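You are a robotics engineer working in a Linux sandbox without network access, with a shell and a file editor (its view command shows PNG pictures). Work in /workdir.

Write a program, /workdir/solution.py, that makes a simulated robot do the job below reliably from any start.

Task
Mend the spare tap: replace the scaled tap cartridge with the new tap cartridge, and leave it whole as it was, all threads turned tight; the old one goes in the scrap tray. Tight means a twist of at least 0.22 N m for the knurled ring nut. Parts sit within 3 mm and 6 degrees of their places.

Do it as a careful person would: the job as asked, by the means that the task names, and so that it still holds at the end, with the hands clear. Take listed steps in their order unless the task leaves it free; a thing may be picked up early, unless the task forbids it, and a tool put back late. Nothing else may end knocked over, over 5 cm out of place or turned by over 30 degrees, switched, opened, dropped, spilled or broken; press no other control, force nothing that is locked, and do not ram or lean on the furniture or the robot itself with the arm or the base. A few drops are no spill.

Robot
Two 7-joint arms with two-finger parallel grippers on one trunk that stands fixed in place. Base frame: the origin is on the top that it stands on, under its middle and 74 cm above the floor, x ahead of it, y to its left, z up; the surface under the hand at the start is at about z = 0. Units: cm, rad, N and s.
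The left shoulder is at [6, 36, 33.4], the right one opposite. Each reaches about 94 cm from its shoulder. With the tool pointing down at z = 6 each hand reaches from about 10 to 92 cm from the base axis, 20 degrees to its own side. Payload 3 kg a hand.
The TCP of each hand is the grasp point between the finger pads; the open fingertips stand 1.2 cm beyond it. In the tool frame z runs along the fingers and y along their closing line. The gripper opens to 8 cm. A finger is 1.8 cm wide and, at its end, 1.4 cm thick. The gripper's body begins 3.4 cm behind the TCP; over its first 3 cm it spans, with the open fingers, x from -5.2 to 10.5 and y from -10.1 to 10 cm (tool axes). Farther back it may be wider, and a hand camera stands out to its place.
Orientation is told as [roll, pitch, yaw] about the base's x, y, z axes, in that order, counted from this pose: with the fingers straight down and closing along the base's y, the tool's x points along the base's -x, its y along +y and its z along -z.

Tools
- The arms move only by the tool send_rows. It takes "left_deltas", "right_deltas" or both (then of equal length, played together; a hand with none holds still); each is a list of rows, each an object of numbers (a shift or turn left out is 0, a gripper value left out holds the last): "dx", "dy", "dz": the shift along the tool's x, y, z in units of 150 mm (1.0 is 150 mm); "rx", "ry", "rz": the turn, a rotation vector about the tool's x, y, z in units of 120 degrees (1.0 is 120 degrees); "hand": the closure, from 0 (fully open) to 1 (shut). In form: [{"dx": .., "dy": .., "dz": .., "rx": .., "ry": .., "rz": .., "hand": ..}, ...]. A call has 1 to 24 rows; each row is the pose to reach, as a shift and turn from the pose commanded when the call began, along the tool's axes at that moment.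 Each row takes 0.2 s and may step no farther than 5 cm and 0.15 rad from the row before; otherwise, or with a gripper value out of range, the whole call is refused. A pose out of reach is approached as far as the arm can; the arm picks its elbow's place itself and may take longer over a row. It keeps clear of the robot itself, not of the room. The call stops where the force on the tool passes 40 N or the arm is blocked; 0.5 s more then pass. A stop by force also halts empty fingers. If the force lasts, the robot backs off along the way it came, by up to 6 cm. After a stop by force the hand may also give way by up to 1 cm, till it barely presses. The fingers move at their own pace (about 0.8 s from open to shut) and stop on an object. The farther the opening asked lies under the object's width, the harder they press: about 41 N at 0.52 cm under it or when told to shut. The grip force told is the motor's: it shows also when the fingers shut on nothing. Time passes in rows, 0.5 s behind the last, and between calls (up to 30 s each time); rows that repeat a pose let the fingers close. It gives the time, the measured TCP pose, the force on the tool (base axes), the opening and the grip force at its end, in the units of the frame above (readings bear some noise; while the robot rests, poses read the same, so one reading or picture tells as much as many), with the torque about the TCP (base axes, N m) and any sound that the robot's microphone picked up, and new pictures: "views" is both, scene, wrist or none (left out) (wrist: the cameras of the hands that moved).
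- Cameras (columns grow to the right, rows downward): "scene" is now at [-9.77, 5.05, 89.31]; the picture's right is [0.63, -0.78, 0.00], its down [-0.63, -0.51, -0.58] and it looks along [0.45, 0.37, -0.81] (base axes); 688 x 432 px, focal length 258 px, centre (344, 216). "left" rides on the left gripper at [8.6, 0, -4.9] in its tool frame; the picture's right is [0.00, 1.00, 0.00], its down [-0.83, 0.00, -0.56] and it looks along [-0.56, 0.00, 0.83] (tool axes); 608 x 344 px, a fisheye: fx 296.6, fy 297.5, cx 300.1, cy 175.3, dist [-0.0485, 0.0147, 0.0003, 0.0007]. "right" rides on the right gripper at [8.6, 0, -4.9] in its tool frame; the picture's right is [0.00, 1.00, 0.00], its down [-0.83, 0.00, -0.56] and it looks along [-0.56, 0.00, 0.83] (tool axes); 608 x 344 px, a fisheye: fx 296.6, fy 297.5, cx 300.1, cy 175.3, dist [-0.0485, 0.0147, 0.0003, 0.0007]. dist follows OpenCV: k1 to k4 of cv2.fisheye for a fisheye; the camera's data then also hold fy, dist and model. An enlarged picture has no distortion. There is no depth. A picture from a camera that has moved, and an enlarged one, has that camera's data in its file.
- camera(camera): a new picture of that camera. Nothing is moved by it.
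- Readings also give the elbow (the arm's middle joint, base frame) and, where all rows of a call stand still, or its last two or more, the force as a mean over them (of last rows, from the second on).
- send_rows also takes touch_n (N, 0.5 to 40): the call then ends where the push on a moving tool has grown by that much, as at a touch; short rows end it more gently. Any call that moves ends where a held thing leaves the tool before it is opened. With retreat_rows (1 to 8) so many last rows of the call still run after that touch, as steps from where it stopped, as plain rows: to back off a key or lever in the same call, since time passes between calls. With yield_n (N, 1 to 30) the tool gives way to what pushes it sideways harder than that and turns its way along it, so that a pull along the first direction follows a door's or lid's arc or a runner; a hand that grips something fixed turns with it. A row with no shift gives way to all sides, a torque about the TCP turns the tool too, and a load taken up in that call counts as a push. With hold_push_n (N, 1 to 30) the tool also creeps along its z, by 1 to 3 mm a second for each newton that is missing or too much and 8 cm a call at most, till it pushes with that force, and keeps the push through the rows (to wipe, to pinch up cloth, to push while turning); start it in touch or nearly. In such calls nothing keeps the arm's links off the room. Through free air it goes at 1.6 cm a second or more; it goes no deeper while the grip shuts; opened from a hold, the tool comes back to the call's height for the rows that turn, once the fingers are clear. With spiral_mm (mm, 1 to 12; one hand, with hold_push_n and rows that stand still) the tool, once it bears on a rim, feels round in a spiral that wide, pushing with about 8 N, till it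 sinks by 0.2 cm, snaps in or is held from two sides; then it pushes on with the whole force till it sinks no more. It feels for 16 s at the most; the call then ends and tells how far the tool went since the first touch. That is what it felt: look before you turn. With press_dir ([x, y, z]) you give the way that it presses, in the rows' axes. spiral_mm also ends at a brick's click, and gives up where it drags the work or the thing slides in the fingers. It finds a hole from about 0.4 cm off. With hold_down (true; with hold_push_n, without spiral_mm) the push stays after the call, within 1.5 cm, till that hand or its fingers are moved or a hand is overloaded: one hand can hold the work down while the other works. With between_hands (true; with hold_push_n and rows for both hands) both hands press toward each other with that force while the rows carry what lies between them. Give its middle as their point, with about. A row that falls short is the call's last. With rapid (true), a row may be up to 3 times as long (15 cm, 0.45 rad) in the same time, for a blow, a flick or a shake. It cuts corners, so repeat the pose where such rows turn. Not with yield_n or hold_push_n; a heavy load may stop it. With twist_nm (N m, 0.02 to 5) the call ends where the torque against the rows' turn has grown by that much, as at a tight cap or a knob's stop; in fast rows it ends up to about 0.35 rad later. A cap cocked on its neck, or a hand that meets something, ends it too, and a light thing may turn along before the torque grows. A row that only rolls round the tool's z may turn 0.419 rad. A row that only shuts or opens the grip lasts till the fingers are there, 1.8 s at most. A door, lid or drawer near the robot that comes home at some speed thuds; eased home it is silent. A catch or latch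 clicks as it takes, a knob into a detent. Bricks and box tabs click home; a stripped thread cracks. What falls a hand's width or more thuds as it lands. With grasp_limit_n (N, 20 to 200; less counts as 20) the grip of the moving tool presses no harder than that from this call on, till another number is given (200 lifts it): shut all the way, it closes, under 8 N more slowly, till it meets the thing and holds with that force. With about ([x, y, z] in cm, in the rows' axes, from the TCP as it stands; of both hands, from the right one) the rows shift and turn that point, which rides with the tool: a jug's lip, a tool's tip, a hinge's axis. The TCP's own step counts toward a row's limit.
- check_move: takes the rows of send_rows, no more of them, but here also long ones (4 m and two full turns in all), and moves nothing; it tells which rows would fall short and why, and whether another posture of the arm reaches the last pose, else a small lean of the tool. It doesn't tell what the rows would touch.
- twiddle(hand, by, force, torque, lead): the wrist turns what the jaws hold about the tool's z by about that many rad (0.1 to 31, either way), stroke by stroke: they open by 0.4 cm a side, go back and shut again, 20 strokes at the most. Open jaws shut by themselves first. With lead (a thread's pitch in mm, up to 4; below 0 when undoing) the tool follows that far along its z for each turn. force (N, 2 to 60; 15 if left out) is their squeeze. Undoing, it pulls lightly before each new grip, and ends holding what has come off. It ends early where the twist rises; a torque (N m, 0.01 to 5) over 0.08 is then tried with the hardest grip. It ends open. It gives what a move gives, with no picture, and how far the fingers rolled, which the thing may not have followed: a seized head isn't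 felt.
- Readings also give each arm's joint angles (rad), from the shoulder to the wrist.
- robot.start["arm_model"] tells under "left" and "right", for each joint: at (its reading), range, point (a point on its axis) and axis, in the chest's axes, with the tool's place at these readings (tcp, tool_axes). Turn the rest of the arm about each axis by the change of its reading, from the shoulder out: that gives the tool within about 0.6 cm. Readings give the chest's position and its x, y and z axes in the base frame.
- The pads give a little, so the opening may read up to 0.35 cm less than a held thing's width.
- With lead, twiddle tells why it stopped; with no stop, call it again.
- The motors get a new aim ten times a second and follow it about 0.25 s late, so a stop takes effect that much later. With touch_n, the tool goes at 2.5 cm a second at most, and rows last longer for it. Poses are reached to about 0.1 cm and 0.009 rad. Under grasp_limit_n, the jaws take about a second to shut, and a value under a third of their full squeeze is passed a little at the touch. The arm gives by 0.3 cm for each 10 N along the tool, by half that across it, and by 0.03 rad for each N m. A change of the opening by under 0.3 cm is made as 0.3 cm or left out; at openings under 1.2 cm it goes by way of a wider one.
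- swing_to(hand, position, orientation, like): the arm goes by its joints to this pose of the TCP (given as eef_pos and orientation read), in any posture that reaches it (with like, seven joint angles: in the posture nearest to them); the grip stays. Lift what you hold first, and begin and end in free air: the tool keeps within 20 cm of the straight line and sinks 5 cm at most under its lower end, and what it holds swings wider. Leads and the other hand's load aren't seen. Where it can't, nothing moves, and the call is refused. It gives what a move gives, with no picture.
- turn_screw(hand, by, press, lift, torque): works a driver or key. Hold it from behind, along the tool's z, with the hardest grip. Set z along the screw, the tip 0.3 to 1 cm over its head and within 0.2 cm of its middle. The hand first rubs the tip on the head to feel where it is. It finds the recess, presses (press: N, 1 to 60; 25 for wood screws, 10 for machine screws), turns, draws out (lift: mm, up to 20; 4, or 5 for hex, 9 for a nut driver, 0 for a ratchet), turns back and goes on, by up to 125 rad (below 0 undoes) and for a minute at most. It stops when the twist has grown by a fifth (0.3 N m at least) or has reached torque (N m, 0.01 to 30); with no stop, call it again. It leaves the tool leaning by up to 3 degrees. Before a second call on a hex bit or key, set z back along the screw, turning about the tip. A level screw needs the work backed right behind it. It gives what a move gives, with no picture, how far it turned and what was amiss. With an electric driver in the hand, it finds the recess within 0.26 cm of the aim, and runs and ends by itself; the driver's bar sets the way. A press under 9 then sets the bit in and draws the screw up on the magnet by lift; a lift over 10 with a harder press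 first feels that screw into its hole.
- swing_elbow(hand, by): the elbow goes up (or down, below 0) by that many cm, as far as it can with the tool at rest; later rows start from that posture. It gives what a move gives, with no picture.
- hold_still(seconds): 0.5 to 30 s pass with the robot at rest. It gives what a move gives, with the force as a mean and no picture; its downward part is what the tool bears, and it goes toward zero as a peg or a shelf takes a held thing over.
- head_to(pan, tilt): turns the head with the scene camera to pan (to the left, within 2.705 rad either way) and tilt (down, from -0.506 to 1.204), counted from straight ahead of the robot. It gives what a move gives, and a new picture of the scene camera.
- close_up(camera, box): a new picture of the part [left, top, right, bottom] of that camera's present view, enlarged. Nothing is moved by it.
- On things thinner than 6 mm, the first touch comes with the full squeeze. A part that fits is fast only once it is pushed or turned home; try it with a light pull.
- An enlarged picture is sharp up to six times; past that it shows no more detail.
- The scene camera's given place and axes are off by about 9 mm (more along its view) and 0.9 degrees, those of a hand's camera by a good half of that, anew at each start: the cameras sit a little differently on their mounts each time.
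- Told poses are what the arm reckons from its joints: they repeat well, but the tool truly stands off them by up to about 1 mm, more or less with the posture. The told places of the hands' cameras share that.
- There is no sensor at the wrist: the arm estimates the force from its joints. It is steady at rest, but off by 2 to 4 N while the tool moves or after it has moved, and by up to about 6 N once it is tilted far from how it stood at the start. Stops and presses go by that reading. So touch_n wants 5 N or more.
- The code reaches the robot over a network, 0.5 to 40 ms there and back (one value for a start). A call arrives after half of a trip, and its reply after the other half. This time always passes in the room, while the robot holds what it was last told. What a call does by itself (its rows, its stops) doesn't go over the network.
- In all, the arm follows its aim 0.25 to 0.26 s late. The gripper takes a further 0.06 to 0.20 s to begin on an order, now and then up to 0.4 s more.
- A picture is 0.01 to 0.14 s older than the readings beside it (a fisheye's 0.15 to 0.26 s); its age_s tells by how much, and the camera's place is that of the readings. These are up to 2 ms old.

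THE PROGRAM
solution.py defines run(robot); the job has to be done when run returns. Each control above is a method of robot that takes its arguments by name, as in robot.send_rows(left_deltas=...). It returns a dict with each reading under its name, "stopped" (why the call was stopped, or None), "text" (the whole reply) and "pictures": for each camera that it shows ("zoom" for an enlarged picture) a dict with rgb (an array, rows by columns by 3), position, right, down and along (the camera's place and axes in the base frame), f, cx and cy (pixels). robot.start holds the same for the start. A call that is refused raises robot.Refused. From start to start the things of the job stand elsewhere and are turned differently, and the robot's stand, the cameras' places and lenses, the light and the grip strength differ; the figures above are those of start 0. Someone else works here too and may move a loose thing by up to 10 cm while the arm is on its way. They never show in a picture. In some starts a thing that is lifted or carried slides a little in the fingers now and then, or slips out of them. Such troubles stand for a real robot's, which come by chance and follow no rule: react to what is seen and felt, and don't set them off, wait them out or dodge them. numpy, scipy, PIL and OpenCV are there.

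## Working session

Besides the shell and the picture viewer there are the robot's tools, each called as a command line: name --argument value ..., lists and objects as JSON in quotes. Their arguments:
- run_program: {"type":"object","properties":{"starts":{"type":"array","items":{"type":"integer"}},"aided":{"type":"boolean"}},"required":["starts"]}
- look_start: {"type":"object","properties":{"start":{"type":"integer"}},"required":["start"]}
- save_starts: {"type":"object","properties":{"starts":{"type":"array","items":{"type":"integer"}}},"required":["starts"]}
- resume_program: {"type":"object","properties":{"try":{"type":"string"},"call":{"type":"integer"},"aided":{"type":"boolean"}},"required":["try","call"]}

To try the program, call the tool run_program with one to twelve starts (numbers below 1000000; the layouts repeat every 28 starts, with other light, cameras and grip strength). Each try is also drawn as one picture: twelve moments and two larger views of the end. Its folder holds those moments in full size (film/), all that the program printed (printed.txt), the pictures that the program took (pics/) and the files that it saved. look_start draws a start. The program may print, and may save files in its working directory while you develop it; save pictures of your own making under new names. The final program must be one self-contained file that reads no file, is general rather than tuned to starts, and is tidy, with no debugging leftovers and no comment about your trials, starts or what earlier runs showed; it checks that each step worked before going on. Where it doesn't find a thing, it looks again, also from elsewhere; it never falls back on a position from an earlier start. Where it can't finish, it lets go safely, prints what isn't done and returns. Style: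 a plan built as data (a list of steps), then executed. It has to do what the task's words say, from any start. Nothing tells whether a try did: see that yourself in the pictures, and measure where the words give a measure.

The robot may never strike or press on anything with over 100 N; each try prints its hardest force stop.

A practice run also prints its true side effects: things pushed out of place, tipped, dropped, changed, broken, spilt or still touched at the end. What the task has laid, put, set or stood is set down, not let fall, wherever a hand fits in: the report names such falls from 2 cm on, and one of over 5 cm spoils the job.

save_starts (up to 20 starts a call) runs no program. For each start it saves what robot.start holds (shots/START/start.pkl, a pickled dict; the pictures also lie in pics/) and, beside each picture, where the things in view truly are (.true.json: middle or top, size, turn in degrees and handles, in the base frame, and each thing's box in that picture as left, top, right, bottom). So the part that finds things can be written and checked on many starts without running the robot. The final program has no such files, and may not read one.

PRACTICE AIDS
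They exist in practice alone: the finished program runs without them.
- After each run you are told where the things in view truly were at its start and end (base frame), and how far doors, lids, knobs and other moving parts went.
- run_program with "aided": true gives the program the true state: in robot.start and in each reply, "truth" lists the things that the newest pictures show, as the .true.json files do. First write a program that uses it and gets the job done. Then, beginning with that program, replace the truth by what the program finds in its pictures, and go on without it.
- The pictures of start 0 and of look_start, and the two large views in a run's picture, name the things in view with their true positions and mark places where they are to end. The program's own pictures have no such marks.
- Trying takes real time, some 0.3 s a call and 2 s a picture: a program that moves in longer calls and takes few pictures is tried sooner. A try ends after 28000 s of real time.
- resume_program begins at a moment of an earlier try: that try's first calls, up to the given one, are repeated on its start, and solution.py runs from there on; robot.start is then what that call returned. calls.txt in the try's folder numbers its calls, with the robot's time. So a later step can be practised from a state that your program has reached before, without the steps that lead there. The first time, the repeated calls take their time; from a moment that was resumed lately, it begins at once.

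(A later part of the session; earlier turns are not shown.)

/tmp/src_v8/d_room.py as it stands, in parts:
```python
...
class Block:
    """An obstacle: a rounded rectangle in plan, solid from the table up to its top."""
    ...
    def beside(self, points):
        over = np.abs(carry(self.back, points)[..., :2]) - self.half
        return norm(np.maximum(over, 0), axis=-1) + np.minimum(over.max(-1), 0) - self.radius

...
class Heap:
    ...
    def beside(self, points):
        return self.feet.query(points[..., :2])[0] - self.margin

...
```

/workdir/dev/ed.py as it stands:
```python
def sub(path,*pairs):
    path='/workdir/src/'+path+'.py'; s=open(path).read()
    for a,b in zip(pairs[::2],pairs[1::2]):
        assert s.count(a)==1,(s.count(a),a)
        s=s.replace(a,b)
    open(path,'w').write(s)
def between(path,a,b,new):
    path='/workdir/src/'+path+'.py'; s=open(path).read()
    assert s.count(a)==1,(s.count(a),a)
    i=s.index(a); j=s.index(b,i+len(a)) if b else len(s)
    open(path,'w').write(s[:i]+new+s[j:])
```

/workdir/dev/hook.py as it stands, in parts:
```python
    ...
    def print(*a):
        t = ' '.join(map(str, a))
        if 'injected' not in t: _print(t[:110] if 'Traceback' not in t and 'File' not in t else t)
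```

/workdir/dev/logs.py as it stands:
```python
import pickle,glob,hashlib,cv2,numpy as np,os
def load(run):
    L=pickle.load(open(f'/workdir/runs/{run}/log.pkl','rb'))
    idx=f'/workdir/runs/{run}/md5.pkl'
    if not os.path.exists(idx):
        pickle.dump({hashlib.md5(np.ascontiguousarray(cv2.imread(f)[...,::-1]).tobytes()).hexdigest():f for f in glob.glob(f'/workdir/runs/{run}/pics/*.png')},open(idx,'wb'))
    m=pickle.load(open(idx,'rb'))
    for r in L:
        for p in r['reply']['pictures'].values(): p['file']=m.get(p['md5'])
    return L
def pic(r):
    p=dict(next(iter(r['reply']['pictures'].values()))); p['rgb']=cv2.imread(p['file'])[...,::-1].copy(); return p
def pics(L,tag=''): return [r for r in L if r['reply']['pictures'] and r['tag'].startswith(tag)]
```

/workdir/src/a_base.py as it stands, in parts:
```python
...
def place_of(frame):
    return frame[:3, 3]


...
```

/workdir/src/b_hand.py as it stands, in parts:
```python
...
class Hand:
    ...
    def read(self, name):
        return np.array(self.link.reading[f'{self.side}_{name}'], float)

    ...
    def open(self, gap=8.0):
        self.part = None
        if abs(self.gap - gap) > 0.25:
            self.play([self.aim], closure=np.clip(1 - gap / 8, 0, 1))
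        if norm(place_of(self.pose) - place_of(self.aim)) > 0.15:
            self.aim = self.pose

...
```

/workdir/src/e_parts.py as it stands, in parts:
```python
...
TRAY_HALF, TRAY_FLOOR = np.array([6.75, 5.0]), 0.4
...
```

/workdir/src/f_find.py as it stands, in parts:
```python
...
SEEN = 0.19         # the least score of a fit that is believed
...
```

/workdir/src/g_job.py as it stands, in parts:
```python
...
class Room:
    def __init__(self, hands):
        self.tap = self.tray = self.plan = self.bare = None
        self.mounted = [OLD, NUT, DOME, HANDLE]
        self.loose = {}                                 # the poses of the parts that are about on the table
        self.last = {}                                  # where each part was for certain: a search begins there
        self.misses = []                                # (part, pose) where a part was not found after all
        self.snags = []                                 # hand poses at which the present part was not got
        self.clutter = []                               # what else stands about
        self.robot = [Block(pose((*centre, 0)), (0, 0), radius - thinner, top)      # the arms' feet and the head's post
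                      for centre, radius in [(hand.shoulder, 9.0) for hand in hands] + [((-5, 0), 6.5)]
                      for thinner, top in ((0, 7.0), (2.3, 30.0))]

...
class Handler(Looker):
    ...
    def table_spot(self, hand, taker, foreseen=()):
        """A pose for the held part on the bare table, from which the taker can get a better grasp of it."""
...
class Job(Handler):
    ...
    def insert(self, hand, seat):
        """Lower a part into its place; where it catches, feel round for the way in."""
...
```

```bash
cd /workdir; sed -n 300,610p src/g_job.py
```

```text
        if frame is None:
            room.miss(part)
            self.search(part)
        else:
            room.loose[part] = frame

    def inspect(self, part):
        """Look at a loose part from close by."""
        for hand in self.hands:
            self.engage(hand)
            for _ in self.vantages(hand, carry(self.room.loose[part], part.middle), 21):
                return self.locate(hand, part)

    def search(self, part):
        """Look for a lost part from several sides, near its last place at first and then farther off."""
        room = self.room
        for shift in ((0, 0), (-14, 0), (0, -18), (0, 18), (-14, -18), (-14, 18), (14, 0), (-14, -36), (4, -36)):
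            centre, views = room.last[part] * [1, 1, 0] + [*shift, 4], []
            for hand in self.hands:
                if len(views) < 2 and hand.arm_at(pose(centre)).stretch < 1.15:
                    self.engage(hand)
                    views += [hand.zoom(centre, 17) for _ in islice(self.vantages(hand, centre, 31), 3 - len(views))]
            frame = self.find_fallen(views, part, centre) if views else None
            if frame is not None:
                room.loose[part] = frame
                return
        raise Failure(f'the {part.name} was not found')

    def find_fallen(self, views, part, centre):
        """A part may stand, lie, be upside down, or have dropped onto the tap."""
        room = self.room
        room.renew_tray(views)
        for view in views:
            view.discount(room.solids())
        guesses = guess_part(views, room, part, centre, 13, part.rests)[:10]
        guesses += [raised(room.tap, height) for height in np.arange(part.seat[2, 3], TAP_TOP + 0.4, 0.7)]
        fits = [fit_part(views, part, guess, FALLEN, room.solids(part)) for guess in guesses]
        frame = best_fit((score - 0.04 - 0.06 * room.missed(part, frame), frame) for score, frame in fits)
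        if frame is not None and tilt_of(frame) < 0.12 and abs(frame[2, 3] - room.ground(place_of(frame))) < 0.35:
            frame = pose((*place_of(frame)[:2], room.ground(place_of(frame))), yaw_of(frame))
        return frame

    def search_tray(self, hand, centre, reach):
        views = [hand.view() for _ in islice(self.vantages(hand, centre * [1, 1, 0], 34), 3)]
        tray = find_tray(views, centre, reach) if views else None
        if tray is None:
            raise Setback('the scrap tray was not found')
        self.room.tray = tray

    def sight_load(self, hand):
        """Renew the pose of a part in the fingers, where it may have slid. If it does not show, look higher up."""
        part = hand.part
        for rise in (0, 8):
            if rise:
                hand.move(raised(hand.aim, rise), step=1.0, touch_n=20)
            frame, view = hand.pose, hand.zoom(carry(hand.pose @ hand.load, UP * part.height / 2), 4.2)
            view.screens = view.screens[:1]
            slid = [pose(by * frame[2, :3] * [-1, 0, -1]) for by in (0, 0.4, 0.8, 1.2, 1.6, -0.4)]
            askew = [pose((x, 0, z), lean=(0, pitch))
                     for x, z, pitch in grid(span(0.6, 0.6), (0, -0.6, -1.2), span(0.25, 0.25))]
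            for changes in (slid, askew):
                seen = best_fit(refine([view], part.shape, frame @ change @ hand.gripped, HELD, frame)[::-1]
                                for change in changes)
                if seen is not None:
                    hand.load = inv(frame) @ seen
                    return
        raise Misheld(f'the {part.name} does not sit in the fingers as it should')


# ---------------------------------------------------------------- picking up and setting down

class Handler(Looker):
    def leeway(self, hand, goal, width, obstacles):
        """The room that an open hand has at a pose and on its way in; 0 where it cannot be."""
        points = hand_points(width + 1.6)
        if carry(goal, points)[:, 2].min() < 0.2 + self.room.ground(place_of(goal)) or not hand.suits(goal):
            return 0.0
        return clearance(obstacles, swept(goal, points))

    def grasps(self, hand, part, up, use):
        """A part's grasps of one use; those for mounting must also suit the hand over the tap."""
        seat = self.room.tap @ part.seat
        return [grasp for grasp in part.grasps(up, use)
                if use != MOUNT or not part.keyed or hand.suits(seat @ grasp.frame)]

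    def choose_grasp(self, hand, part, use):
        """The best grasp of one use within the hand's reach, or None. Where there may be one, the hand is engaged."""
        room, options = self.room, []
        frame = room.places()[part]
        obstacles = room.robot + room.clutter if part in room.mounted else room.obstacles(part)
        for grasp in self.grasps(hand, part, frame[2, :3], use):
            goal = frame @ grasp.frame
            space = self.leeway(hand, goal, grasp.grip.width, obstacles)
            if space > 0.2 and (part in room.mounted or room.snagged(goal) < 2):
                sight = np.linspace(carry(frame, part.middle), place_of(near(goal) @ hand.camera), 12)[3:]
                doubt = max(1.2 - clearance(obstacles, sight), 0) + room.snagged(goal)
                options.append((grasp.cost + 0.15 * hand.turn_to(goal) - min(space, 2) + 2 * doubt, grasp))
        for _, grasp in self.ranked(options)[:60]:
            self.engage(hand)
            goal = frame @ grasp.frame
            if self.find_way(hand, hover(goal), near(goal), goal, raised(goal, 5)):
                return grasp
        return None

    def approach(self, hand, part, use):
        """Hover over a part, following it if it is moved. Gives the grasp, or None if this hand has none."""
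        room = self.room
        for _ in range(4):
            grasp, frame = self.choose_grasp(hand, part, use), room.places()[part]
            if grasp is None:
                return None
            with room.trying(frame @ grasp.frame):
                self.travel(hand, hover(frame @ grasp.frame))
            there = hand.aim
            if part in room.mounted:
                self.sight_tap(hand)
            else:
                self.locate(hand, part)
            change = inv(frame) @ room.places()[part]
            if hand.aim is there and norm(place_of(change)) < 0.5 and tilt_of(change) < 0.15:
                if grasp.grip.yaws is None:
                    return grasp._replace(frame=pose(yaw=-yaw_of(change)) @ grasp.frame)
                if abs(yaw_of(change)) < 0.15:
                    return grasp
        raise Setback(f'the {part.name} does not stay in one place')

    def grip(self, hand, part, grasp):
        """Go down from the hover, with a last look on the way, and shut the fingers. Gives the part's pose."""
        room = self.room
        frame = room.places()[part]
        goal = raised(frame @ grasp.frame, THREAD if part is NUT and part in room.mounted else 0)
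        hand.width = grasp.grip.width
        hand.open(hand.width + 1.6)
        hand.settle(hover(goal))
        hand.move(near(goal), step=1.0, touch_n=9)
        if part in room.loose:
            seen = self.sight_part(hand, part)
            if seen is None or apart(seen, frame) > 1.0:
                raise Setback(f'the {part.name} has been moved')
            shift = pose(place_of(seen) - place_of(frame))
            frame, goal = shift @ frame, shift @ goal
        hand.settle(near(goal))
        hand.move(goal, step=0.4, touch_n=9)
        hand.shut()
        if not hand.grips():
            if part in room.loose:
                room.miss(part)
            raise Setback(f'the fingers missed the {part.name}')
        return frame

    def pick(self, hand, part, use):
        """Grip a part and lift it. False if this hand has no grasp of that use for it."""
        room = self.room
        grasp = self.approach(hand, part, use)
        if grasp is None:
            return False
        with room.trying(room.places()[part] @ grasp.frame):
            frame = self.grip(hand, part, grasp)
        room.snags.clear()
        if part in room.mounted:
            self.lift_off(hand, part)
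        else:
            del room.loose[part]
            hand.holds(part, inv(hand.pose) @ frame)
            hand.move(raised(hand.aim, 2.0), step=1.0, touch_n=20)
        hand.raise_elbow()
        return True

    def lift_off(self, hand, part):
        """Draw a gripped part off the tap."""
        room = self.room
        rise = self.unscrew(hand) if part is NUT else 0.0
        hand.holds(part, pose(-UP * part.grips[0].height, yaw_of(inv(hand.aim) @ room.tap @ part.seat)))
        if hand.feel(raised(hand.aim, 0.8), 32, 0.2):
            hand.part = None
            raise Setback(f'the {part.name} does not come off')
        room.mounted.remove(part)
        hand.move(raised(hand.aim, part.entry - rise), step=1.0, touch_n=20)

    def regrip_nut(self, hand, wrist, force):
        """Open, turn the wrist back to this angle and take the nut again, square on the tap's axis."""
        hand.open(hand.width + 1.4)
        hand.roll(hand.sense * (wrist - hand.wrist))
        hand.settle(pose(carry(self.room.tap @ NUT.seat, UP * (NUT.grips[0].height + THREAD)), yaw_of(hand.aim)))
        hand.shut(force)
        if not hand.grips():
            raise Setback('the fingers missed the ring nut')

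    def unscrew(self, hand):
        """Turn the nut until a light pull lifts it; gives how high it then is over its seat."""
        low, high = hand.stroke
        rise = 0.0
        for _ in range(9):
            self.regrip_nut(hand, high, 200)
            start = hand.aim
            if rise > THREAD - 0.01:
                if not hand.feel(raised(start, 0.7), 12, 0.15):
                    return rise + 0.7
                hand.move(start)
            gain = min(PITCH * (high - low) / (2 * PI), THREAD - rise)
            if hand.roll(high - low, gain)['short']:
                raise Setback('the ring nut does not turn')
            rise += gain
        raise Setback('the ring nut does not come off')

    def hold(self, hand, part, uses=(MOUNT,)):
        """Get a part into one hand, in a grasp of these uses. One that is ill placed is first put down better."""
        wanted = [(hand, use) for use in uses]
        others = [(each, use) for use in USES[1:] for each in self.hands if (each, use) not in wanted]
        for _ in range(7):
            holder = next((each for each in self.hands if each.part is part), None)
            if holder is None:
                holder, use = self.take(part, wanted + others)
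                if (holder, use) in wanted:
                    return
            self.set_aside(holder, hand)
        raise Setback(f'the {part.name} could not be taken squarely')

    def take(self, part, choices):
        """Pick a part up by the first choice (hand, use) that has a grasp for it; gives that choice."""
        room = self.room
        for remedy in (self.inspect, self.drag_free, self.inspect, self.drag_free, None):
            if part not in room.places():
                self.search(part)
            for hand, use in choices[:1] if part in room.mounted else choices:
                if self.pick(hand, part, use):
                    return hand, use
            if remedy and part in room.loose:
                remedy(part)
        raise Setback(f'no hand can get at the {part.name}')

    def presses(self, part, obstacles):
        """Ways (cost, hand, gap, pose) to rest the shut fingertips, or one of the open ones, on a loose part."""
        frame = self.room.loose[part]
        points = carry(frame, part.points)
        for _ in range(2000):
            along, yaw, pitch = self.dice.uniform([0.2, -PI, -0.7], [1, PI, SLANT])
            side, top = self.dice.integers(-1, 2), carry(frame, along * part.middle)
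            top[2] = points[norm((points - top)[:, :2], axis=1) < 1.6, 2].max() + 0.9 * abs(np.sin(pitch))
            first = pose(top, yaw) @ pitched(pitch) @ pose((0, 4.7 * side, 1.2))
            body = carry(raised(first, -0.4), hand_points(8 * abs(side)))
            space = min(clearance(obstacles, body), body[:, 2].min()) if body[:, 2].min() > 0.5 else 0
            if space > 0.2:
                cost = 0.7 * abs(pitch) + 0.5 * abs(side) - min(space, 2)
                yield from ((cost, hand, 8 * abs(side), first) for hand in self.hands if hand.suits(first))

    def slides(self, part, obstacles):
        """Straight shifts (cost, shift) of a loose part over the table: cheap if they end where it is easy to grip."""
        frame = self.room.loose[part]
        points, middle = carry(frame, part.points), carry(frame, part.middle)
        points = points[points[:, 2] > self.room.ground(middle) + 0.5]
        snug = min(clearance(obstacles, points), 0.3)
        grasps = [grasp for use in USES for grasp in part.grasps(frame[2, :3], use)]
        for heading in ALL_ROUND:
            for length in (1.5, 3, 4.5, 6, 7.5):
                shift = pose(yaw=heading)[:3, 0] * length
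                if clearance(obstacles, points + shift) < snug:
                    break
                ease = sum(self.leeway(hand, pose(shift) @ frame @ grasp.frame, grasp.grip.width, obstacles) > 0.6
                           for hand in self.hands for grasp in grasps[::len(grasps) // 30 + 1])
                free = min(thing.beside(middle + shift) for thing in obstacles if thing.top > 5)
                yield -np.sqrt(ease) - 0.3 * min(free, 8) - 0.05 * length, shift

    def drags(self, part):
        """Ways (cost, hand, gap, its first pose, its last) to draw a loose part to where it is easier to grip."""
        obstacles = self.room.obstacles(part)
        slides = self.ranked(self.slides(part, obstacles))
        for strain, hand, gap, first in self.ranked(self.presses(part, obstacles))[:80]:
            body = carry(raised(first, -0.4), hand_points(gap))
            for cost, shift in slides:
                passing = np.concatenate([body + share * shift for share in (0.25, 0.5, 0.75, 1)])
                if hand.suits(pose(shift) @ first) and clearance(obstacles, passing) > 0.2:
                    yield strain + cost, hand, gap, first, pose(shift) @ first
                    break

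    def drag_free(self, part):
        """Draw a part that no hand can grip a little way over the table, under a fingertip."""
        room, ways = self.room, self.ranked(self.drags(part))[:50]
        for _, hand, gap, first, last in sorted(ways, key=lambda way: way[1] is self.left):
            self.engage(hand)
            if self.find_way(hand, raised(first, 6), first, last, raised(last, 8)):
                self.travel(hand, raised(first, 6))
                hand.open(gap)
                room.last[part] = place_of(room.loose.pop(part))
                push = {'hold_push_n': 6} if hand.feel(raised(first, -0.8), 6, 0.3) else {'touch_n': 10}
                hand.play(hand.route([last @ inv(first) @ hand.aim], 0.4), **push)
                hand.move(raised(hand.aim, 8), step=2.0)
                hand.open()
                return

    def choose_spot(self, hand, places, obstacles, serves=lambda spot: True):
        """The held part's pose at the best of some places (cost, point) where it can be put down, or None."""
        part, points, checks = hand.part, hand.points(2.0), 0
        rest = part.put_down(inv(hand.load), hand.width)[1]
        places = self.ranked(places)
        for _, place in places[:60] + places[60:700:3]:
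            options = []
            for yaw in ALL_ROUND:
                spot = pose(place - carry(pose(yaw=yaw) @ rest, part.middle) * [1, 1, 0], yaw) @ rest
                goal = spot @ inv(hand.load)
                if hand.suits(goal):
                    foot = min(thing.beside(carry(spot, part.points)).min() for thing in obstacles)
                    space = min(clearance(obstacles, swept(goal, points)), foot)
                    strain = 0.25 * hand.turn_to(goal) + 3 * max(0.8 - hand.wrist_room(goal), 0)
                    if space > 0.7:
                        options.append((strain - space - 0.2 * min(foot, 6), spot, goal))
            for _, spot, goal in islice((option for option in self.ranked(options) if serves(option[1])), 2):
                if self.find_way(hand, raised(goal, 4), goal, near(goal), hover(goal)):
                    return spot
                checks += 1
            if checks > 40:
```

```bash
cd /workdir; sed -n 610,880p src/g_job.py; cat dev/cands.py
```

```text
            if checks > 40:
                break
        return None

    def table_spot(self, hand, taker, foreseen=()):
        """A pose for the held part on the bare table, from which the taker can get a better grasp of it."""
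        room, part = self.room, hand.part
        obstacles = [*room.obstacles(), *foreseen]
        cells, bare = room.plan.points[::3, ::3].reshape(-1, 3), room.bare[::3, ::3].ravel()
        free = np.min([thing.beside(cells) for thing in obstacles], 0)
        handy = (bare > 1.5) & (free > part.radius + 1) & (cells[:, 0] > 10) & (cells[:, 0] < room.tap[0, 3] + 12)
        cells, bare = cells[handy], bare[handy]
        free = np.min([thing.beside(cells) - (5 if thing.top > 5 else 0) for thing in obstacles], 0)
        stretch = np.array([[each.arm_at(pose(cell)).stretch for each in (hand, taker)] for cell in cells])
        costs = (0.12 * norm(cells - place_of(room.tap), axis=1) - 0.8 * np.minimum(free, 6)
                 - 1.5 * np.minimum(bare, 3.2) + 40 * np.maximum(np.abs(stretch - 0.68) - 0.2, 0).max(1)
                 + 0.4 * np.maximum(np.abs(cells[:, 0] - (room.tap[0, 3] + 20) / 2) - (room.tap[0, 3] - 12) / 2, 0))
        use, rest = part.put_down(inv(hand.load), hand.width)
        better = self.grasps(taker, part, UP if use == STAND else rest[2, :3], use - 1)

        def serves(spot):
            frame = pose(place_of(spot) * [1, 1, 0], yaw_of(spot)) if use == STAND else spot
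            return any(self.leeway(taker, frame @ each.frame, each.grip.width, obstacles) > 0.6 for each in better)

        places = list(zip(costs, cells))
        spot = self.choose_spot(hand, places, obstacles, serves)
        if spot is None:
            spot = self.choose_spot(hand, places, obstacles)
        if spot is None:
            raise Setback(f'there is no room for the {part.name}')
        return spot

    def set_down(self, hand, spot):
        """Lower the held part until it meets the table, let go, and see where it is."""
        room, part = self.room, hand.part
        self.sight_load(hand)
        goal, upright = spot @ inv(hand.load), tilt_of(spot) < 1
        hand.move(raised(goal, 0.6), step=1.0, touch_n=8)
        for _ in range(2):
            touched = hand.feel(raised(goal, -0.9 * upright), 6, 0.12)
            over = place_of(hand.pose)[2] - place_of(goal)[2]
            if over < 0.3:
                break
        if upright and not touched or over > 0.6:
            raise Setback(f'the {part.name} did not come to rest')
        room.last[part] = place = place_of(hand.pose @ hand.load)
        if upright:
            room.loose[part] = pose((*place[:2], room.ground(place)), yaw_of(spot))
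        hand.open(hand.gap + 2.0)
        hand.move(near(hand.aim), hover(hand.aim), step=2.0)
        if upright:
            self.locate(hand, part)
        else:
            self.search(part)

    def set_aside(self, hand, taker, foreseen=()):
        self.sight_load(hand)
        spot = self.table_spot(hand, taker, foreseen)
        self.travel(hand, raised(spot @ inv(hand.load), 4))
        self.set_down(hand, spot)

    def let_go(self, hand):
        """Lower whatever the hand holds, however it lies in the fingers; onto the bare table if there is a way."""
        part = hand.part
        with suppress(Setback):
            self.travel(hand, raised(self.table_spot(hand, self.right) @ inv(hand.load), 5))
        hand.feel(raised(hand.aim, 1.0 - place_of(hand.aim)[2]), 6, 0.2)
        self.room.last[part] = place_of(hand.pose)
        hand.open(hand.gap + 2.0)
        hand.move(raised(hand.aim, 10), step=2.0)


# ---------------------------------------------------------------- the job

class Job(Handler):
    def take_off(self, part):
        self.hold(self.right, part)
        scrapped = Block(self.room.tray, (0, 0), 3.0, 8.8)
        self.set_aside(self.right, self.right, foreseen=[scrapped])

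    def scrap(self, part):
        room = self.room
        for hand in self.hands:
            if self.setbacks > 2 and room.scrapped(part):
                return
            self.hold(hand, part, (MOUNT, LAY, STAND, SHIFT))
            self.sight_load(hand)
            spot = self.reach_tray(hand)
            if spot is not None:
                self.set_down(hand, spot)
                if room.scrapped(part):
                    return
        raise Setback(f'the {part.name} is not in the tray')

    def reach_tray(self, hand):
        """Carry the held part to a spot over the tray, wherever that now is. None if the hand cannot get there."""
        room, confirmed = self.room, False
        for _ in range(4):
            before = room.tray
            places = [(np.hypot(x, 2 * y), carry(before, (x, y, TRAY_FLOOR)))
                      for x, y in grid(span(3.4, 1.7), span(1.7, 1.7))]
            spot = self.choose_spot(hand, places, room.obstacles())
            if spot is None:
                return None
            self.travel(hand, raised(spot @ inv(hand.load), 4))
            tray = find_tray([hand.view()], place_of(before), 12)
            if confirmed or tray is not None and apart(tray, before) < 0.8:
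                return spot
            self.search_tray(hand, place_of(before), 14)
            confirmed = apart(room.tray, before) < 0.8
        raise Setback('the tray does not stay in one place')

    def mount(self, part):
        room, hand = self.room, self.right
        self.hold(hand, part)
        self.sight_load(hand)
        seat = raised(part.seat, THREAD if part is NUT else 0)
        if not part.keyed:
            wrist = hand.stroke[0] if part is NUT else np.clip(hand.wrist, -2.5, 1)
            seat = seat @ pose(yaw=hand.sense * (wrist - hand.wrist_at(room.tap @ seat @ inv(hand.load))))
        entry = part.seat[2, 3] + part.entry - seat[2, 3]
        self.travel(hand, raised(room.tap @ seat @ inv(hand.load), entry + 2.0))
        self.sight_load(hand)
        self.sight_tap(hand)
        goal = room.tap @ seat @ inv(hand.load)
        hand.move(raised(goal, entry + 0.4), step=1.0)
        hand.settle(raised(goal, entry + 0.4))
        self.link.heard = ''
        self.insert(hand, room.tap @ seat)
        if part is DOME:
            self.snap_home(hand)
        if part is NUT:
            self.screw_home(hand)
        else:
            room.mounted.append(part)
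        hand.open(hand.width + 2.0)
        hand.move(raised(hand.aim, 7.0), step=2.0)
        self.check_seat(hand, part)

    def insert(self, hand, seat):
        """Lower a part into its place; where it catches, feel round for the way in."""
        goal, slack = seat @ inv(hand.load), 0.3 if hand.part is NUT else 0.7
        for _ in range(3):
            hand.feel(raised(goal, -0.4), 6, 0.25)
            if hand.pose[2, 3] - goal[2, 3] > 0.3:
                hand.press(8, spiral_mm=3)
            if hand.pose[2, 3] - goal[2, 3] < slack:
                return
            self.sight_load(hand)
            goal[:3, 3] = *place_of(hand.pose)[:2], place_of(seat @ inv(hand.load))[2]
        raise Setback(f'the {hand.part.name} does not go into its place')

    def snap_home(self, hand):
        for force, options in ((22, {}), (30, {}), (30, {'spiral_mm': 1.5})):
            hand.press(force, **options)
            if 'snap' in self.link.heard:
                return
        raise Setback(f'the {hand.part.name} does not snap on')

    def screw_home(self, hand):
        """Start the nut under a light push, run it down, and tighten it."""
        low, high = hand.stroke
        turned = high - hand.wrist
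        hand.roll(-turned, step=0.3, hold_push_n=6)
        self.room.mounted.append(NUT)
        for _ in range(9):
            rise = max(THREAD - PITCH * turned / (2 * PI), 0)
            self.regrip_nut(hand, low, 27)
            stiff = hand.roll(low - high, -min(PITCH * (high - low) / (2 * PI), rise), twist_nm=0.35)['stopped']
            turned += hand.wrist - low
            if (stiff and turned > 15 or turned > 22) and self.tighten(hand) > TIGHT:
                return
        raise Setback('the ring nut does not come tight')

    def tighten(self, hand):
        """Turn on in small steps, in which the pads slip over a tight nut's knurl. Gives the twist that it bore."""
        self.regrip_nut(hand, -2.0, 32)
        twists, gaps = [hand.read('wrist_torque')[2]], []
        for _ in range(10):
            hand.roll(-0.08)
            twists.append(hand.read('wrist_torque')[2])
            gaps.append(hand.gap)
        hand.open(hand.width + 2.0)
        idle = (twists[0] + hand.read('wrist_torque')[2]) / 2
        return np.sort(twists)[-3:].mean() - idle if np.ptp(gaps) > 0.05 else 0.0

    def check_seat(self, hand, part):
        """See that a part sits level and at its height on the tap."""
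        room = self.room
        seat = room.tap @ part.seat
        view = hand.zoom(carry(seat, UP * (part.height - 1.5)), 4.0)
        freedom = (0.02, 0.02, 0.3, 0.03, 0.03, 0.05 * part.keyed)
        frame, score = refine([view], part.among(room.solids(part)), seat, freedom)
        off = inv(seat) @ frame
        if score < SEEN or norm(place_of(off)) > 0.28 or tilt_of(off) > 0.08 or abs(yaw_of(off)) > 0.08:
            raise Setback(f'the {part.name} is not on its seat')

    def clear_away(self):
        for hand in self.hands:
            self.withdraw(hand)

    def come_free(self, misheld):
        """After a setback: back off, and take note of a part that fell or has to be put down."""
        for hand in sorted(self.hands, key=lambda each: each.part is not None):
            self.link.call('hold_still', seconds=1.0)
            hand.aim = hand.pose
            if hand.part and hand.gap < 0.25:
                self.room.last[hand.part] = place_of(hand.pose)
                hand.part = None
            if hand.part is None:
                hand.open(min(max(hand.gap, hand.width + 1.4), 8))
            else:
                hand.hitches += 1
                misheld, hand.width = misheld or hand.hitches > 1 or not hand.grips(), hand.gap
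            if place_of(hand.aim)[2] < 24 or tilt_of(hand.aim) > 0.6:
                hand.play(hand.route([near(hand.aim), hover(hand.aim)], 1.0), touch_n=25)
            if hand.part and misheld:
                self.let_go(hand)

    def attempt(self, step):
        trouble = None
        for self.setbacks in range(10):
            try:
                if trouble:
                    self.come_free(isinstance(trouble, Misheld))
                return step.action(self, *step.parts)
            except Setback as setback:
                print(f'{step.title}: {setback}')
                trouble = setback
        raise Failure('it went wrong too often')

    def give_up(self):
        """Leave nothing in the fingers, and the hands clear."""
        for action in (lambda: self.come_free(True), self.clear_away):
            with suppress(Setback):
                if self.room.bare is not None:
                    action()


Step = namedtuple('Step', 'title action parts', defaults=[()])

PLAN = [
    Step('look the table over', Job.survey),
    Step('take the handle off', Job.take_off, [HANDLE]),
    Step('take the dome cover off', Job.take_off, [DOME]),
    Step('unscrew the ring nut', Job.take_off, [NUT]),
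    Step('put the scaled cartridge in the scrap tray', Job.scrap, [OLD]),
    Step('put the new cartridge in', Job.mount, [NEW]),
    Step('screw the ring nut on tight', Job.mount, [NUT]),
    Step('press the dome cover on', Job.mount, [DOME]),
    Step('put the handle on', Job.mount, [HANDLE]),
    Step('take the hands away', Job.clear_away),
]


def run(robot):
    job = Job(robot)
    for number, step in enumerate(PLAN):
        try:
            job.attempt(step)
        except Failure as failure:
            job.give_up()
            print(f'Stopped: {failure}. Not done: ' + '; '.join(rest.title for rest in PLAN[number:]))
            return
    print('The tap is mended.')
"""Candidate fits of logged searches, labelled by the truth."""
exec(open('/workdir/dev/env.py').read())
import collections,functools,multiprocessing as mp
cv2.setNumThreads(1)
load=functools.lru_cache(2)(load)
def middle(part,f): return carry(f,(3.37,0,1.65) if part is HANDLE else part.middle if not part.keyed else (0,0,4.2))
def setup(o):
    L=load(o['run']); views=[view_of(L[n-1],load=False) for n in o['ns']]; st=L[o['ns'][-1]-1]['state']; room=room_of(st)
    R=pickle.load(open(f"/workdir/runs/{o['run']}/room.pkl",'rb'))
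    if R['pts'] is not None: room.clutter=[Heap(R['pts'],0.5)]
    room.loose.pop(PARTS[o['part']],None)
    cs=[]
    for v in views:
        h,w=v.rgb.shape[:2]; d=v.frame[:3,:3]@np.r_[(np.array([w,h])/2-v.centre)/v.focal,1]; cs.append(v.eye+d*(4-v.eye[2])/d[2])
    SH=np.array([(0, 0), (-14, 0), (0, -18), (0, 18), (-14, -18), (-14, 18), (14, 0), (-14, -36), (4, -36)])+o['last'][:2]
    c=SH[norm(SH-np.mean(cs,0)[:2],axis=1).argmin()]
    return views,room,PARTS[o['part']],np.r_[c,4]
def work(o):
    views,room,part,centre=setup(o)
    room.renew_tray(views)
    for v in views: v.discount(room.solids())
    guesses=guess_part(views,room,part,centre,13,part.rests)[:10]
    fits=[fit_part(views,part,g,FALLEN,room.solids(part)) for g in guesses]
    t=o['true']
    return dict(o,centre=centre,tray=room.tray,inside=t is not None and np.abs(np.array(t['centre'][:2])-centre[:2]).max()<12,
                fits=[(s,f,t is not None and norm(middle(part,f)-t['centre'])<1.3) for s,f in fits])
if __name__=='__main__':
    S=pickle.load(open('/tmp/set.pkl','rb')); seen=collections.Counter(); pick=[]
    for o in S:
        key=(o['run'],o['part'],tuple(np.round(o['true']['centre'][:2])) if o['true'] else None); seen[key]+=1
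        if seen[key]<=(9 if o['run'][:3]=='036' else 3): pick.append(o)
    print(len(pick))
    with mp.Pool(2) as p: out=p.map(work,pick,4)
    pickle.dump(out,open(sys.argv[1],'wb'))
```

```bash
cd /workdir; ls runs | tail -14; cat dev/ev.py | head -30; python dev/ev.py $(ls runs | grep '^036' | grep -E '_88$|88' | head -1) 2 2>&1 | tail -70
```

```text
035_start87
035_start92
036_start100
036_start88
036_start89
036_start90
036_start91
036_start93
036_start94
036_start95
036_start96
036_start97
036_start98
036_start99
import sys, pickle, numpy as np
np.set_printoptions(precision=2, suppress=True, linewidth=200)
run = sys.argv[1]; depth = int(sys.argv[2]) if len(sys.argv) > 2 else 2
ev = pickle.load(open(f'/workdir/runs/{run}/ev.pkl', 'rb'))
for e in sorted(ev, key=lambda e: (e['n0'], e['path'].count('/'))):
    if e['path'].count('/') < depth:
        print('  ' * e['path'].count('/') + e['name'], f"{e['n0']+1}-{e['n']} t={e['clock']:.0f} cpu={e['cpu']:.1f}", (max(e['fits']) if e['fits'] else ''), e['err'] or '')
survey 1-52 t=55 cpu=18.1 0.51 
  overview 4-12 t=10 cpu=0.0  
  overview 13-21 t=16 cpu=0.0  
  find_tap 22-22 t=16 cpu=0.6  
  calibrate_on_dots 23-38 t=33 cpu=0.8 0.34 
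  overview 39-47 t=40 cpu=0.0  
  inspect:new cartridge 48-52 t=55 cpu=2.9 0.51 
take_off:handle 53-79 t=89 cpu=2.4 0.54 
  hold:right:handle 53-66 t=77 cpu=0.4 0.29 
  set_aside:right:right 67-79 t=89 cpu=2.0 0.54 
take_off:dome cover 80-103 t=117 cpu=1.0 0.58 
  hold:right:dome cover 80-90 t=104 cpu=0.3 0.32 
  set_aside:right:right 91-103 t=117 cpu=0.7 0.58 
take_off:ring nut 104-153 t=191 cpu=1.5 0.48 
  hold:right:ring nut 104-140 t=177 cpu=0.3 0.36 
  set_aside:right:right 141-153 t=191 cpu=1.2 0.48 
scrap:scaled cartridge 154-180 t=219 cpu=2.8 0.45 
  hold:right:scaled cartridge 154-166 t=206 cpu=0.2 0.32 
  sight_load:right 167-168 t=207 cpu=0.3 0.4 
  reach_tray:right 169-173 t=211 cpu=0.4  
  set_down:right 174-180 t=219 cpu=1.9 0.45 
mount:new cartridge 181-406 t=440 cpu=61.4 0.55 Setback('the new cartridge could not be taken squarely')
  hold:right:new cartridge 181-406 t=440 cpu=61.4 0.55 Setback('the new cartridge could not be taken squarely')
come_free 407-409 t=448 cpu=0.0  
mount:new cartridge 410-535 t=582 cpu=33.6 0.57 
  hold:right:new cartridge 410-521 t=565 cpu=32.6 0.56 
  sight_load:right 522-523 t=566 cpu=0.3 0.57 
  travel:right 524-525 t=570 cpu=0.1  
  sight_load:right 526-527 t=571 cpu=0.3 0.53 
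  sight_tap:right 528-528 t=571 cpu=0.1 0.29 
  insert:right 531-531 t=578 cpu=0.0  
  check_seat:right:new cartridge 534-535 t=582 cpu=0.1 0.41 
mount:ring nut 536-599 t=672 cpu=1.5 0.5 
  hold:right:ring nut 536-549 t=598 cpu=0.6 0.48 
  sight_load:right 550-551 t=600 cpu=0.2 0.5 
  travel:right 552-554 t=610 cpu=0.2  
  sight_load:right 555-556 t=611 cpu=0.2 0.47 
  sight_tap:right 557-557 t=611 cpu=0.1 0.32 
  insert:right 560-560 t=617 cpu=0.0  
  screw_home:right 561-596 t=670 cpu=0.1  
  check_seat:right:ring nut 598-599 t=672 cpu=0.1 0.45 
mount:dome cover 600-629 t=710 cpu=1.6 0.62 
  hold:right:dome cover 600-613 t=687 cpu=0.7 0.62 
  sight_load:right 614-615 t=688 cpu=0.2 0.5 
  travel:right 616-617 t=691 cpu=0.2  
  sight_load:right 618-619 t=692 cpu=0.2 0.44 
  sight_tap:right 620-620 t=692 cpu=0.2 0.36 
  insert:right 623-624 t=705 cpu=0.0  
  snap_home:right 625-625 t=706 cpu=0.0  
  check_seat:right:dome cover 628-629 t=710 cpu=0.1 0.47 
mount:handle 630-658 t=744 cpu=5.2 0.56 
  hold:right:handle 630-643 t=728 cpu=4.2 0.56 
  sight_load:right 644-645 t=729 cpu=0.2 0.46 
  travel:right 646-647 t=732 cpu=0.2  
  sight_load:right 648-649 t=733 cpu=0.2 0.46 
  sight_tap:right 650-650 t=733 cpu=0.2 0.32 
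  insert:right 653-654 t=740 cpu=0.0  
  check_seat:right:handle 657-658 t=744 cpu=0.1 0.52 
clear_away 659-660 t=747 cpu=0.0  
  withdraw:right 659-660 t=747 cpu=0.0  
  withdraw:left 661-660 t=747 cpu=0.0  
```

```bash
cd /workdir; cat dev/falls.py | head -40; cat /tmp/bash_jobs.1000/6beac522fbf1/rc 2>/dev/null; ls runs | cut -c1-3 | sort | uniq -c | tail -14
```

```text
"""Real slips: where the hand was, and where the part came to lie."""
exec(open('/workdir/dev/env.py').read())
from slide import truth
import glob,os
runs=sorted(os.path.basename(p) for pre in sys.argv[1:] for p in glob.glob(f'/workdir/runs/{pre}*'))
n=0
for run in runs:
    try: L=load(run)
    except Exception: continue
    n+=1
    for i,r in enumerate(L):
        rep=r['reply']; s=rep.get('stopped') or ''
        if 'held thing left' in s:
            side='left' if '(left hand)' in s else 'right'; part=r['state']['hands'][side]['part']
            if not part: continue
            p=np.array(rep[side+'_eef_pos']); a=place_of(r['state']['hands'][side]['aim']); t=None
            for q in L[i+3:i+150]:
                t=truth(q,part)
                if t and q['name'] in('camera','close_up'): break
            d=norm(np.array(t['centre'][:2])-p[:2]).round(0) if t else None
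            print(run[1:3]+run[9:].rjust(4),r['n'],part[:6],'/'.join(x.split(':')[0] for x in r['tag'].split('/')[-2:]),'from',a.round().astype(int).tolist(),'at',p.round().astype(int).tolist(),'tap',place_of(r['state']['tap'])[:2].round().astype(int).tolist(),'->',t and np.round(t['centre']).astype(int).tolist(),t and t['tilt'],'d',d)
print(n,'runs')
     12 023
      1 024
      8 025
     10 026
     12 027
     12 028
      6 029
      1 030
     12 031
     12 032
      1 033
      6 034
     12 035
     12 036
```

```bash
cd /workdir; python dev/falls.py 025 026 027 028 029 031 032 035 036 2>&1 | cut -c1-170
```

```text
26  15 294 new ca set_aside/travel from [25, 34, 10] at [25, 34, 26] tap [35, 36] -> [26, 34, 4] 0 d 1.0
26  19 193 new ca mount/travel from [23, 25, 10] at [30, 25, 29] tap [35, 25] -> [18, 23, 2] 98 d 12.0
27  19 223 new ca mount/travel from [25, 19, 10] at [26, 20, 22] tap [35, 25] -> [25, 18, 4] 0 d 2.0
27  22 314 new ca mount/travel from [33, 5, 10] at [33, 6, 20] tap [31, 31] -> [33, 5, 4] 0 d 0.0
27  23 209 new ca set_aside/travel from [28, 46, 7] at [32, 45, 21] tap [30, 31] -> [37, 44, 4] 0 d 5.0
28  22 163 scaled pick/lift_off from [31, 30, 15] at [30, 30, 19] tap [31, 30] -> [30, 30, 11] 0 d 0.0
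28  23 143 ring n set_aside/travel from [31, 30, 18] at [34, 2, 13] tap [31, 30] -> [34, 4, 1] 180 d 2.0
28  23 181 ring n set_aside/travel from [33, 4, 4] at [33, 3, 8] tap [31, 30] -> [34, 4, 1] 180 d 1.0
28  23 220 ring n set_aside/travel from [33, 4, 4] at [35, 2, 10] tap [31, 30] -> [35, 2, 1] 180 d 0.0
29   6 506 handle set_aside/travel from [15, 6, 5] at [15, 6, 20] tap [35, 26] -> [20, 20, 2] 0 d 14.0
31  57 222 new ca mount/travel from [25, 27, 9] at [30, 26, 21] tap [35, 26] -> [19, 29, 2] 90 d 11.0
31  57 296 new ca set_aside/travel from [18, 27, 4] at [18, 28, 18] tap [35, 26] -> [15, 28, 4] 0 d 4.0
31  59 65 handle set_aside/travel from [36, 25, 17] at [37, 12, 12] tap [36, 25] -> [36, 15, 2] 0 d 3.0
31  59 103 handle set_aside/travel from [39, 13, 4] at [38, 10, 13] tap [36, 25] -> [32, 16, 2] 0 d 9.0
31  59 183 handle set_aside/travel from [39, 11, 3] at [37, 10, 6] tap [36, 25] -> [39, 9, 2] 0 d 3.0
31  60 164 scaled scrap/sight_load from [35, 26, 20] at [35, 25, 20] tap [35, 26] -> [35, 26, 11] 0 d 0.0
31  61 66 handle set_aside/travel from [36, 36, 17] at [35, 22, 5] tap [36, 36] -> [36, 24, 2] 0 d 2.0
31  62 341 handle mount/travel from [34, 12, 3] at [35, 22, 19] tap [36, 26] -> [43, 13, 1] 175 d 12.0
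31  63 227 new ca mount/travel from [36, 15, 9] at [36, 20, 22] tap [36, 26] -> [42, 17, 2] 90 d 7.0
31  66 259 ring n mount/travel from [22, 24, 4] at [22, 24, 5] tap [36, 25] -> [22, 24, 1] 0 d 0.0
32  71 261 ring n take/pick from [39, 23, 2] at [39, 23, 4] tap [35, 35] -> [39, 23, 1] 0 d 0.0
32  73 208 new ca set_aside/travel from [40, 60, 9] at [40, 55, 21] tap [35, 36] -> [43, 54, 2] 90 d 3.0
32  76 211 new ca set_aside/travel from [24, 39, 9] at [25, 32, 20] tap [36, 26] -> [16, 38, 2] 90 d 10.0
35  82 226 ring n mount/travel from [15, 20, 4] at [15, 20, 19] tap [35, 31] -> [14, 20, 1] 0 d 1.0
35  92 333 ring n mount/travel from [15, 11, 4] at [15, 11, 36] tap [36, 35] -> [20, 3, 2] 77 d 10.0
36 100 66 handle set_aside/travel from [36, 26, 17] at [34, 12, 9] tap [36, 26] -> [45, 0, 2] 0 d 16.0
36  98 66 handle set_aside/travel from [35, 25, 17] at [26, 15, 8] tap [35, 25] -> [27, 11, 2] 0 d 4.0
36  98 178 ring n set_aside/travel from [35, 25, 18] at [31, 22, 19] tap [35, 25] -> [-122, 32, -72] 90 d 154.0
96 runs
```

```bash
cd /workdir; cp -r src /tmp/src_v9; python - <<'E'
import sys; sys.path.insert(0,'dev')
from ed import *
sub('g_job',"""        self.snags = []                                 # hand poses""","""        self.spots = []                                 # (part, point) where a part has been set aside
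        self.snags = []                                 # hand poses""",
"""(room.tap[0, 3] - 12) / 2, 0))
""","""(room.tap[0, 3] - 12) / 2, 0)
                 + 3 * sum(norm(cells - used, axis=1) < 6 for other, used in room.spots if other is part))
""",
"""        spot = self.table_spot(hand, taker, foreseen)
""","""        spot = self.table_spot(hand, taker, foreseen)
        self.room.spots.append((hand.part, place_of(spot) * [1, 1, 0]))
""")
E
grep -n "room_of" -A14 dev/env.py | head -40; cat /tmp/bash_jobs.1000/6beac522fbf1/rc 2>/dev/null
```

```text
14:def room_of(st):
15-    class H: shoulder=None
16-    hs=[H(),H()]; hs[0].shoulder=np.array([6,-36.]); hs[1].shoulder=np.array([6,36.])
17-    room=Room(hs); room.tap=st['tap']; room.tray=st['tray']; room.loose={PARTS[n]:f for n,f in st['loose'].items()}; room.mounted=[PARTS[n] for n in st['mounted']]
18-    return room
19-def draw(view,items,crop=None,gain=None,up=1):
20-    gain=gain or max(1,min(3,110/max(view.rgb.mean(),1)))
21-    im=np.clip(view.rgb[...,::-1]*float(gain),0,255).astype(np.uint8).copy()
22-    if up>1: im=cv2.resize(im,None,fx=up,fy=up,interpolation=cv2.INTER_CUBIC)
23-    allp=[]
24-    for (shape,frame),col in zip(items,[(0,255,0),(255,0,255),(0,255,255),(255,255,0)]*5):
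25-        px=(view.project(carry(frame,shape.outline(view,frame)[0]))+0.5)*up-0.5; allp.append(px)
26-        for u,v in px: cv2.circle(im,(int(round(u*16)),int(round(v*16))),14,col,-1,cv2.LINE_AA,4)
27-    if crop and allp and len(np.concatenate(allp)):
28-        px=np.concatenate(allp); c=(px.min(0)+px.max(0))/2; h=(px.max(0)-px.min(0)).max()/2*1.15+10
```

```bash
cat /tmp/bash_jobs.1000/6beac522fbf1/rc 2>/dev/null; ps aux | grep cands | head; cat /tmp/bash_jobs.1000/6beac522fbf1/stderr | tail
```

```text
agent    10917  0.0  0.0   7696  3248 ?        S    05:55   0:00 timeout 3000 python dev/cands.py /tmp/c0.pkl
agent    11387  0.0  0.0   4320  2656 ?        S    06:17   0:00 grep cands
```

```bash
cd /workdir; cat > dev/cands2.py <<'E'
exec(open('/workdir/dev/env.py').read())
import collections
C=pickle.load(open(sys.argv[1],'rb'))
res=collections.Counter(); bad=[]
for i,o in enumerate(C):
    if not o['fits']: k='none' if not o['inside'] else 'miss'; res[o['part'][:6],k]+=1; continue
    s,f,ok=max(o['fits'],key=lambda t:t[0]); acc=s-0.04>SEEN
    k='hit' if acc and ok else 'FALSE' if acc else 'miss' if o['inside'] else 'none'
    if o['true'] is None: k+='?'
    res[o['part'][:6],k]+=1
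    if k[:4] in('FALS','miss'):
        t=[x[0] for x in o['fits'] if x[2]]
        print(i,o['run'],o['ns'][-1],o['part'][:6],k,round(s,2),place_of(f).round(0),'true',o['true'] and np.round(o['true']['centre']).tolist(),o['true'] and o['true']['tilt'],np.round(max(t),2) if t else '', 'T' if Block(o['tray'],TRAY_HALF,0,0).beside(place_of(f))<3 else '')
print(sorted(res.items()))
E
python dev/cands2.py /tmp/c0.pkl
```

```text
9 029_start0 567 handle FALSE 0.38 [18. 13.  2.] true [14.0, 20.0, 2.0] 0 0.36 T
14 029_start0 988 dome c FALSE 0.46 [25. 25.  2.] true [25.0, 25.0, 3.0] 179  
19 029_start0 1192 dome c FALSE 0.39 [25.  0.  2.] true [15.0, -5.0, 1.0] 0 0.33 
27 029_start12 295 dome c FALSE 0.27 [26. 13.  3.] true [25.0, 27.0, 1.0] 0  T
28 029_start12 315 dome c FALSE 0.27 [26. 13.  3.] true [25.0, 27.0, 1.0] 0  T
29 029_start12 339 dome c FALSE 0.27 [15. 16.  2.] true [25.0, 27.0, 1.0] 0  T
32 029_start12 636 scaled FALSE? 0.29 [23. 13.  0.] true None None  T
33 029_start12 666 scaled FALSE? 0.33 [23. 14.  0.] true None None  T
42 029_start17 479 handle FALSE 0.43 [38. 22.  2.] true [35.0, 21.0, 2.0] 0 0.37 
47 029_start17 1430 ring n FALSE 0.5 [36. 18. -0.] true [36.0, 18.0, 3.0] 180 0.19 
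48 029_start17 1497 scaled FALSE 0.33 [29. 24. -0.] true [32.0, 18.0, 2.0] 90  
52 029_start17 1633 scaled FALSE? 0.37 [22. 18.  2.] true None None  T
57 029_start26 397 dome c FALSE 0.36 [33. 24.  2.] true [-1.0, 7.0, 2.0] 103  
60 029_start26 444 dome c FALSE 0.24 [22. 11.  3.] true [2.0, 8.0, 1.0] 180  T
91 029_start6 485 handle FALSE 0.25 [14.  6.  2.] true [15.0, 3.0, 2.0] 90 0.24 
101 031_start56 341 handle FALSE 0.44 [34.  2.  2.] true [37.0, 2.0, 2.0] 0  
106 031_start59 85 handle FALSE 0.35 [39. 13.  2.] true [36.0, 15.0, 2.0] 0 0.35 
112 031_start60 183 scaled miss 0.18 [31. 14.  2.] true [35.0, 26.0, 11.0] 0  T
128 032_start64 68 new ca FALSE 0.24 [25. 45.  2.] true [24.0, 48.0, 4.0] 0  
170 034_start24 1176 ring n FALSE 0.35 [19. 21.  2.] true [16.0, 24.0, 2.0] 90 0.32 T
181 034_start24 1685 scaled miss 0.21 [16. 28.  2.] true [16.0, 24.0, 2.0] 90 0.21 
185 034_start24 1890 scaled FALSE 0.29 [27. 21.  2.] true [14.0, 26.0, 2.0] 90 0.27 T
187 034_start24 1980 scaled FALSE 0.27 [27. 22.  2.] true [14.0, 26.0, 2.0] 90 0.25 T
202 034_start26 470 dome c FALSE 0.27 [39. 39.  2.] true [21.0, 69.0, 2.0] 90  
214 034_start26 2990 scaled miss 0.19 [17. 10.  2.] true [13.0, 12.0, 2.0] 90 0.19 
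215 034_start26 3008 scaled miss 0.22 [17. 10.  2.] true [13.0, 12.0, 2.0] 90 0.22 
223 034_start64 411 handle FALSE 0.37 [13. 14.  2.] true [9.0, 13.0, 2.0] 90 0.27 
225 034_start64 484 handle FALSE 0.33 [28. 19.  3.] true [16.0, 12.0, 2.0] 90 0.32 T
226 034_start64 567 handle FALSE 0.31 [18. 16.  2.] true [16.0, 12.0, 2.0] 90 0.26 
244 034_start73 587 handle FALSE 0.33 [16. 12.  2.] true [16.0, 8.0, 2.0] 0 0.32 
251 034_start73 1065 ring n FALSE 0.53 [23. 22.  2.] true [19.0, 23.0, 1.0] 0 0.5 T
270 035_start92 352 ring n miss 0.23 [21.  1.  2.] true [20.0, 3.0, 2.0] 77 0.23 
273 036_start100 86 handle FALSE 0.27 [23. 13.  2.] true [45.0, 0.0, 2.0] 0  T
274 036_start100 118 handle FALSE 0.3 [22.  9.  2.] true [45.0, 0.0, 2.0] 0  T
275 036_start100 173 handle FALSE 0.29 [23.  9.  3.] true [45.0, 0.0, 2.0] 0  T
276 036_start100 212 handle FALSE 0.29 [14. 11.  2.] true [45.0, 0.0, 2.0] 0  T
277 036_start100 233 handle FALSE 0.33 [15.  7.  2.] true [45.0, 0.0, 2.0] 0  T
278 036_start100 263 handle FALSE 0.38 [22.  8.  2.] true [45.0, 0.0, 2.0] 0  T
279 036_start100 285 handle FALSE 0.4 [22.  9.  2.] true [45.0, 0.0, 2.0] 0  T
280 036_start100 316 handle FALSE 0.36 [15.  7.  2.] true [45.0, 0.0, 2.0] 0  T
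281 036_start100 345 handle FALSE 0.26 [20.  6.  2.] true [45.0, 0.0, 2.0] 0  T
[(('dome c', 'FALSE'), 8), (('dome c', 'hit'), 22), (('dome c', 'none'), 5), (('handle', 'FALSE'), 18), (('handle', 'hit'), 46), (('new ca', 'FALSE'), 1), (('new ca', 'hit'), 69), (('new ca', 'none'), 1), (('ring n', 'FALSE'), 3), (('ring n', 'hit'), 41), (('ring n', 'miss'), 1), (('ring n', 'none'), 10), (('scaled', 'FALSE'), 3), (('scaled', 'FALSE?'), 3), (('scaled', 'hit'), 54), (('scaled', 'miss'), 4), (('scaled', 'none'), 3)]
```

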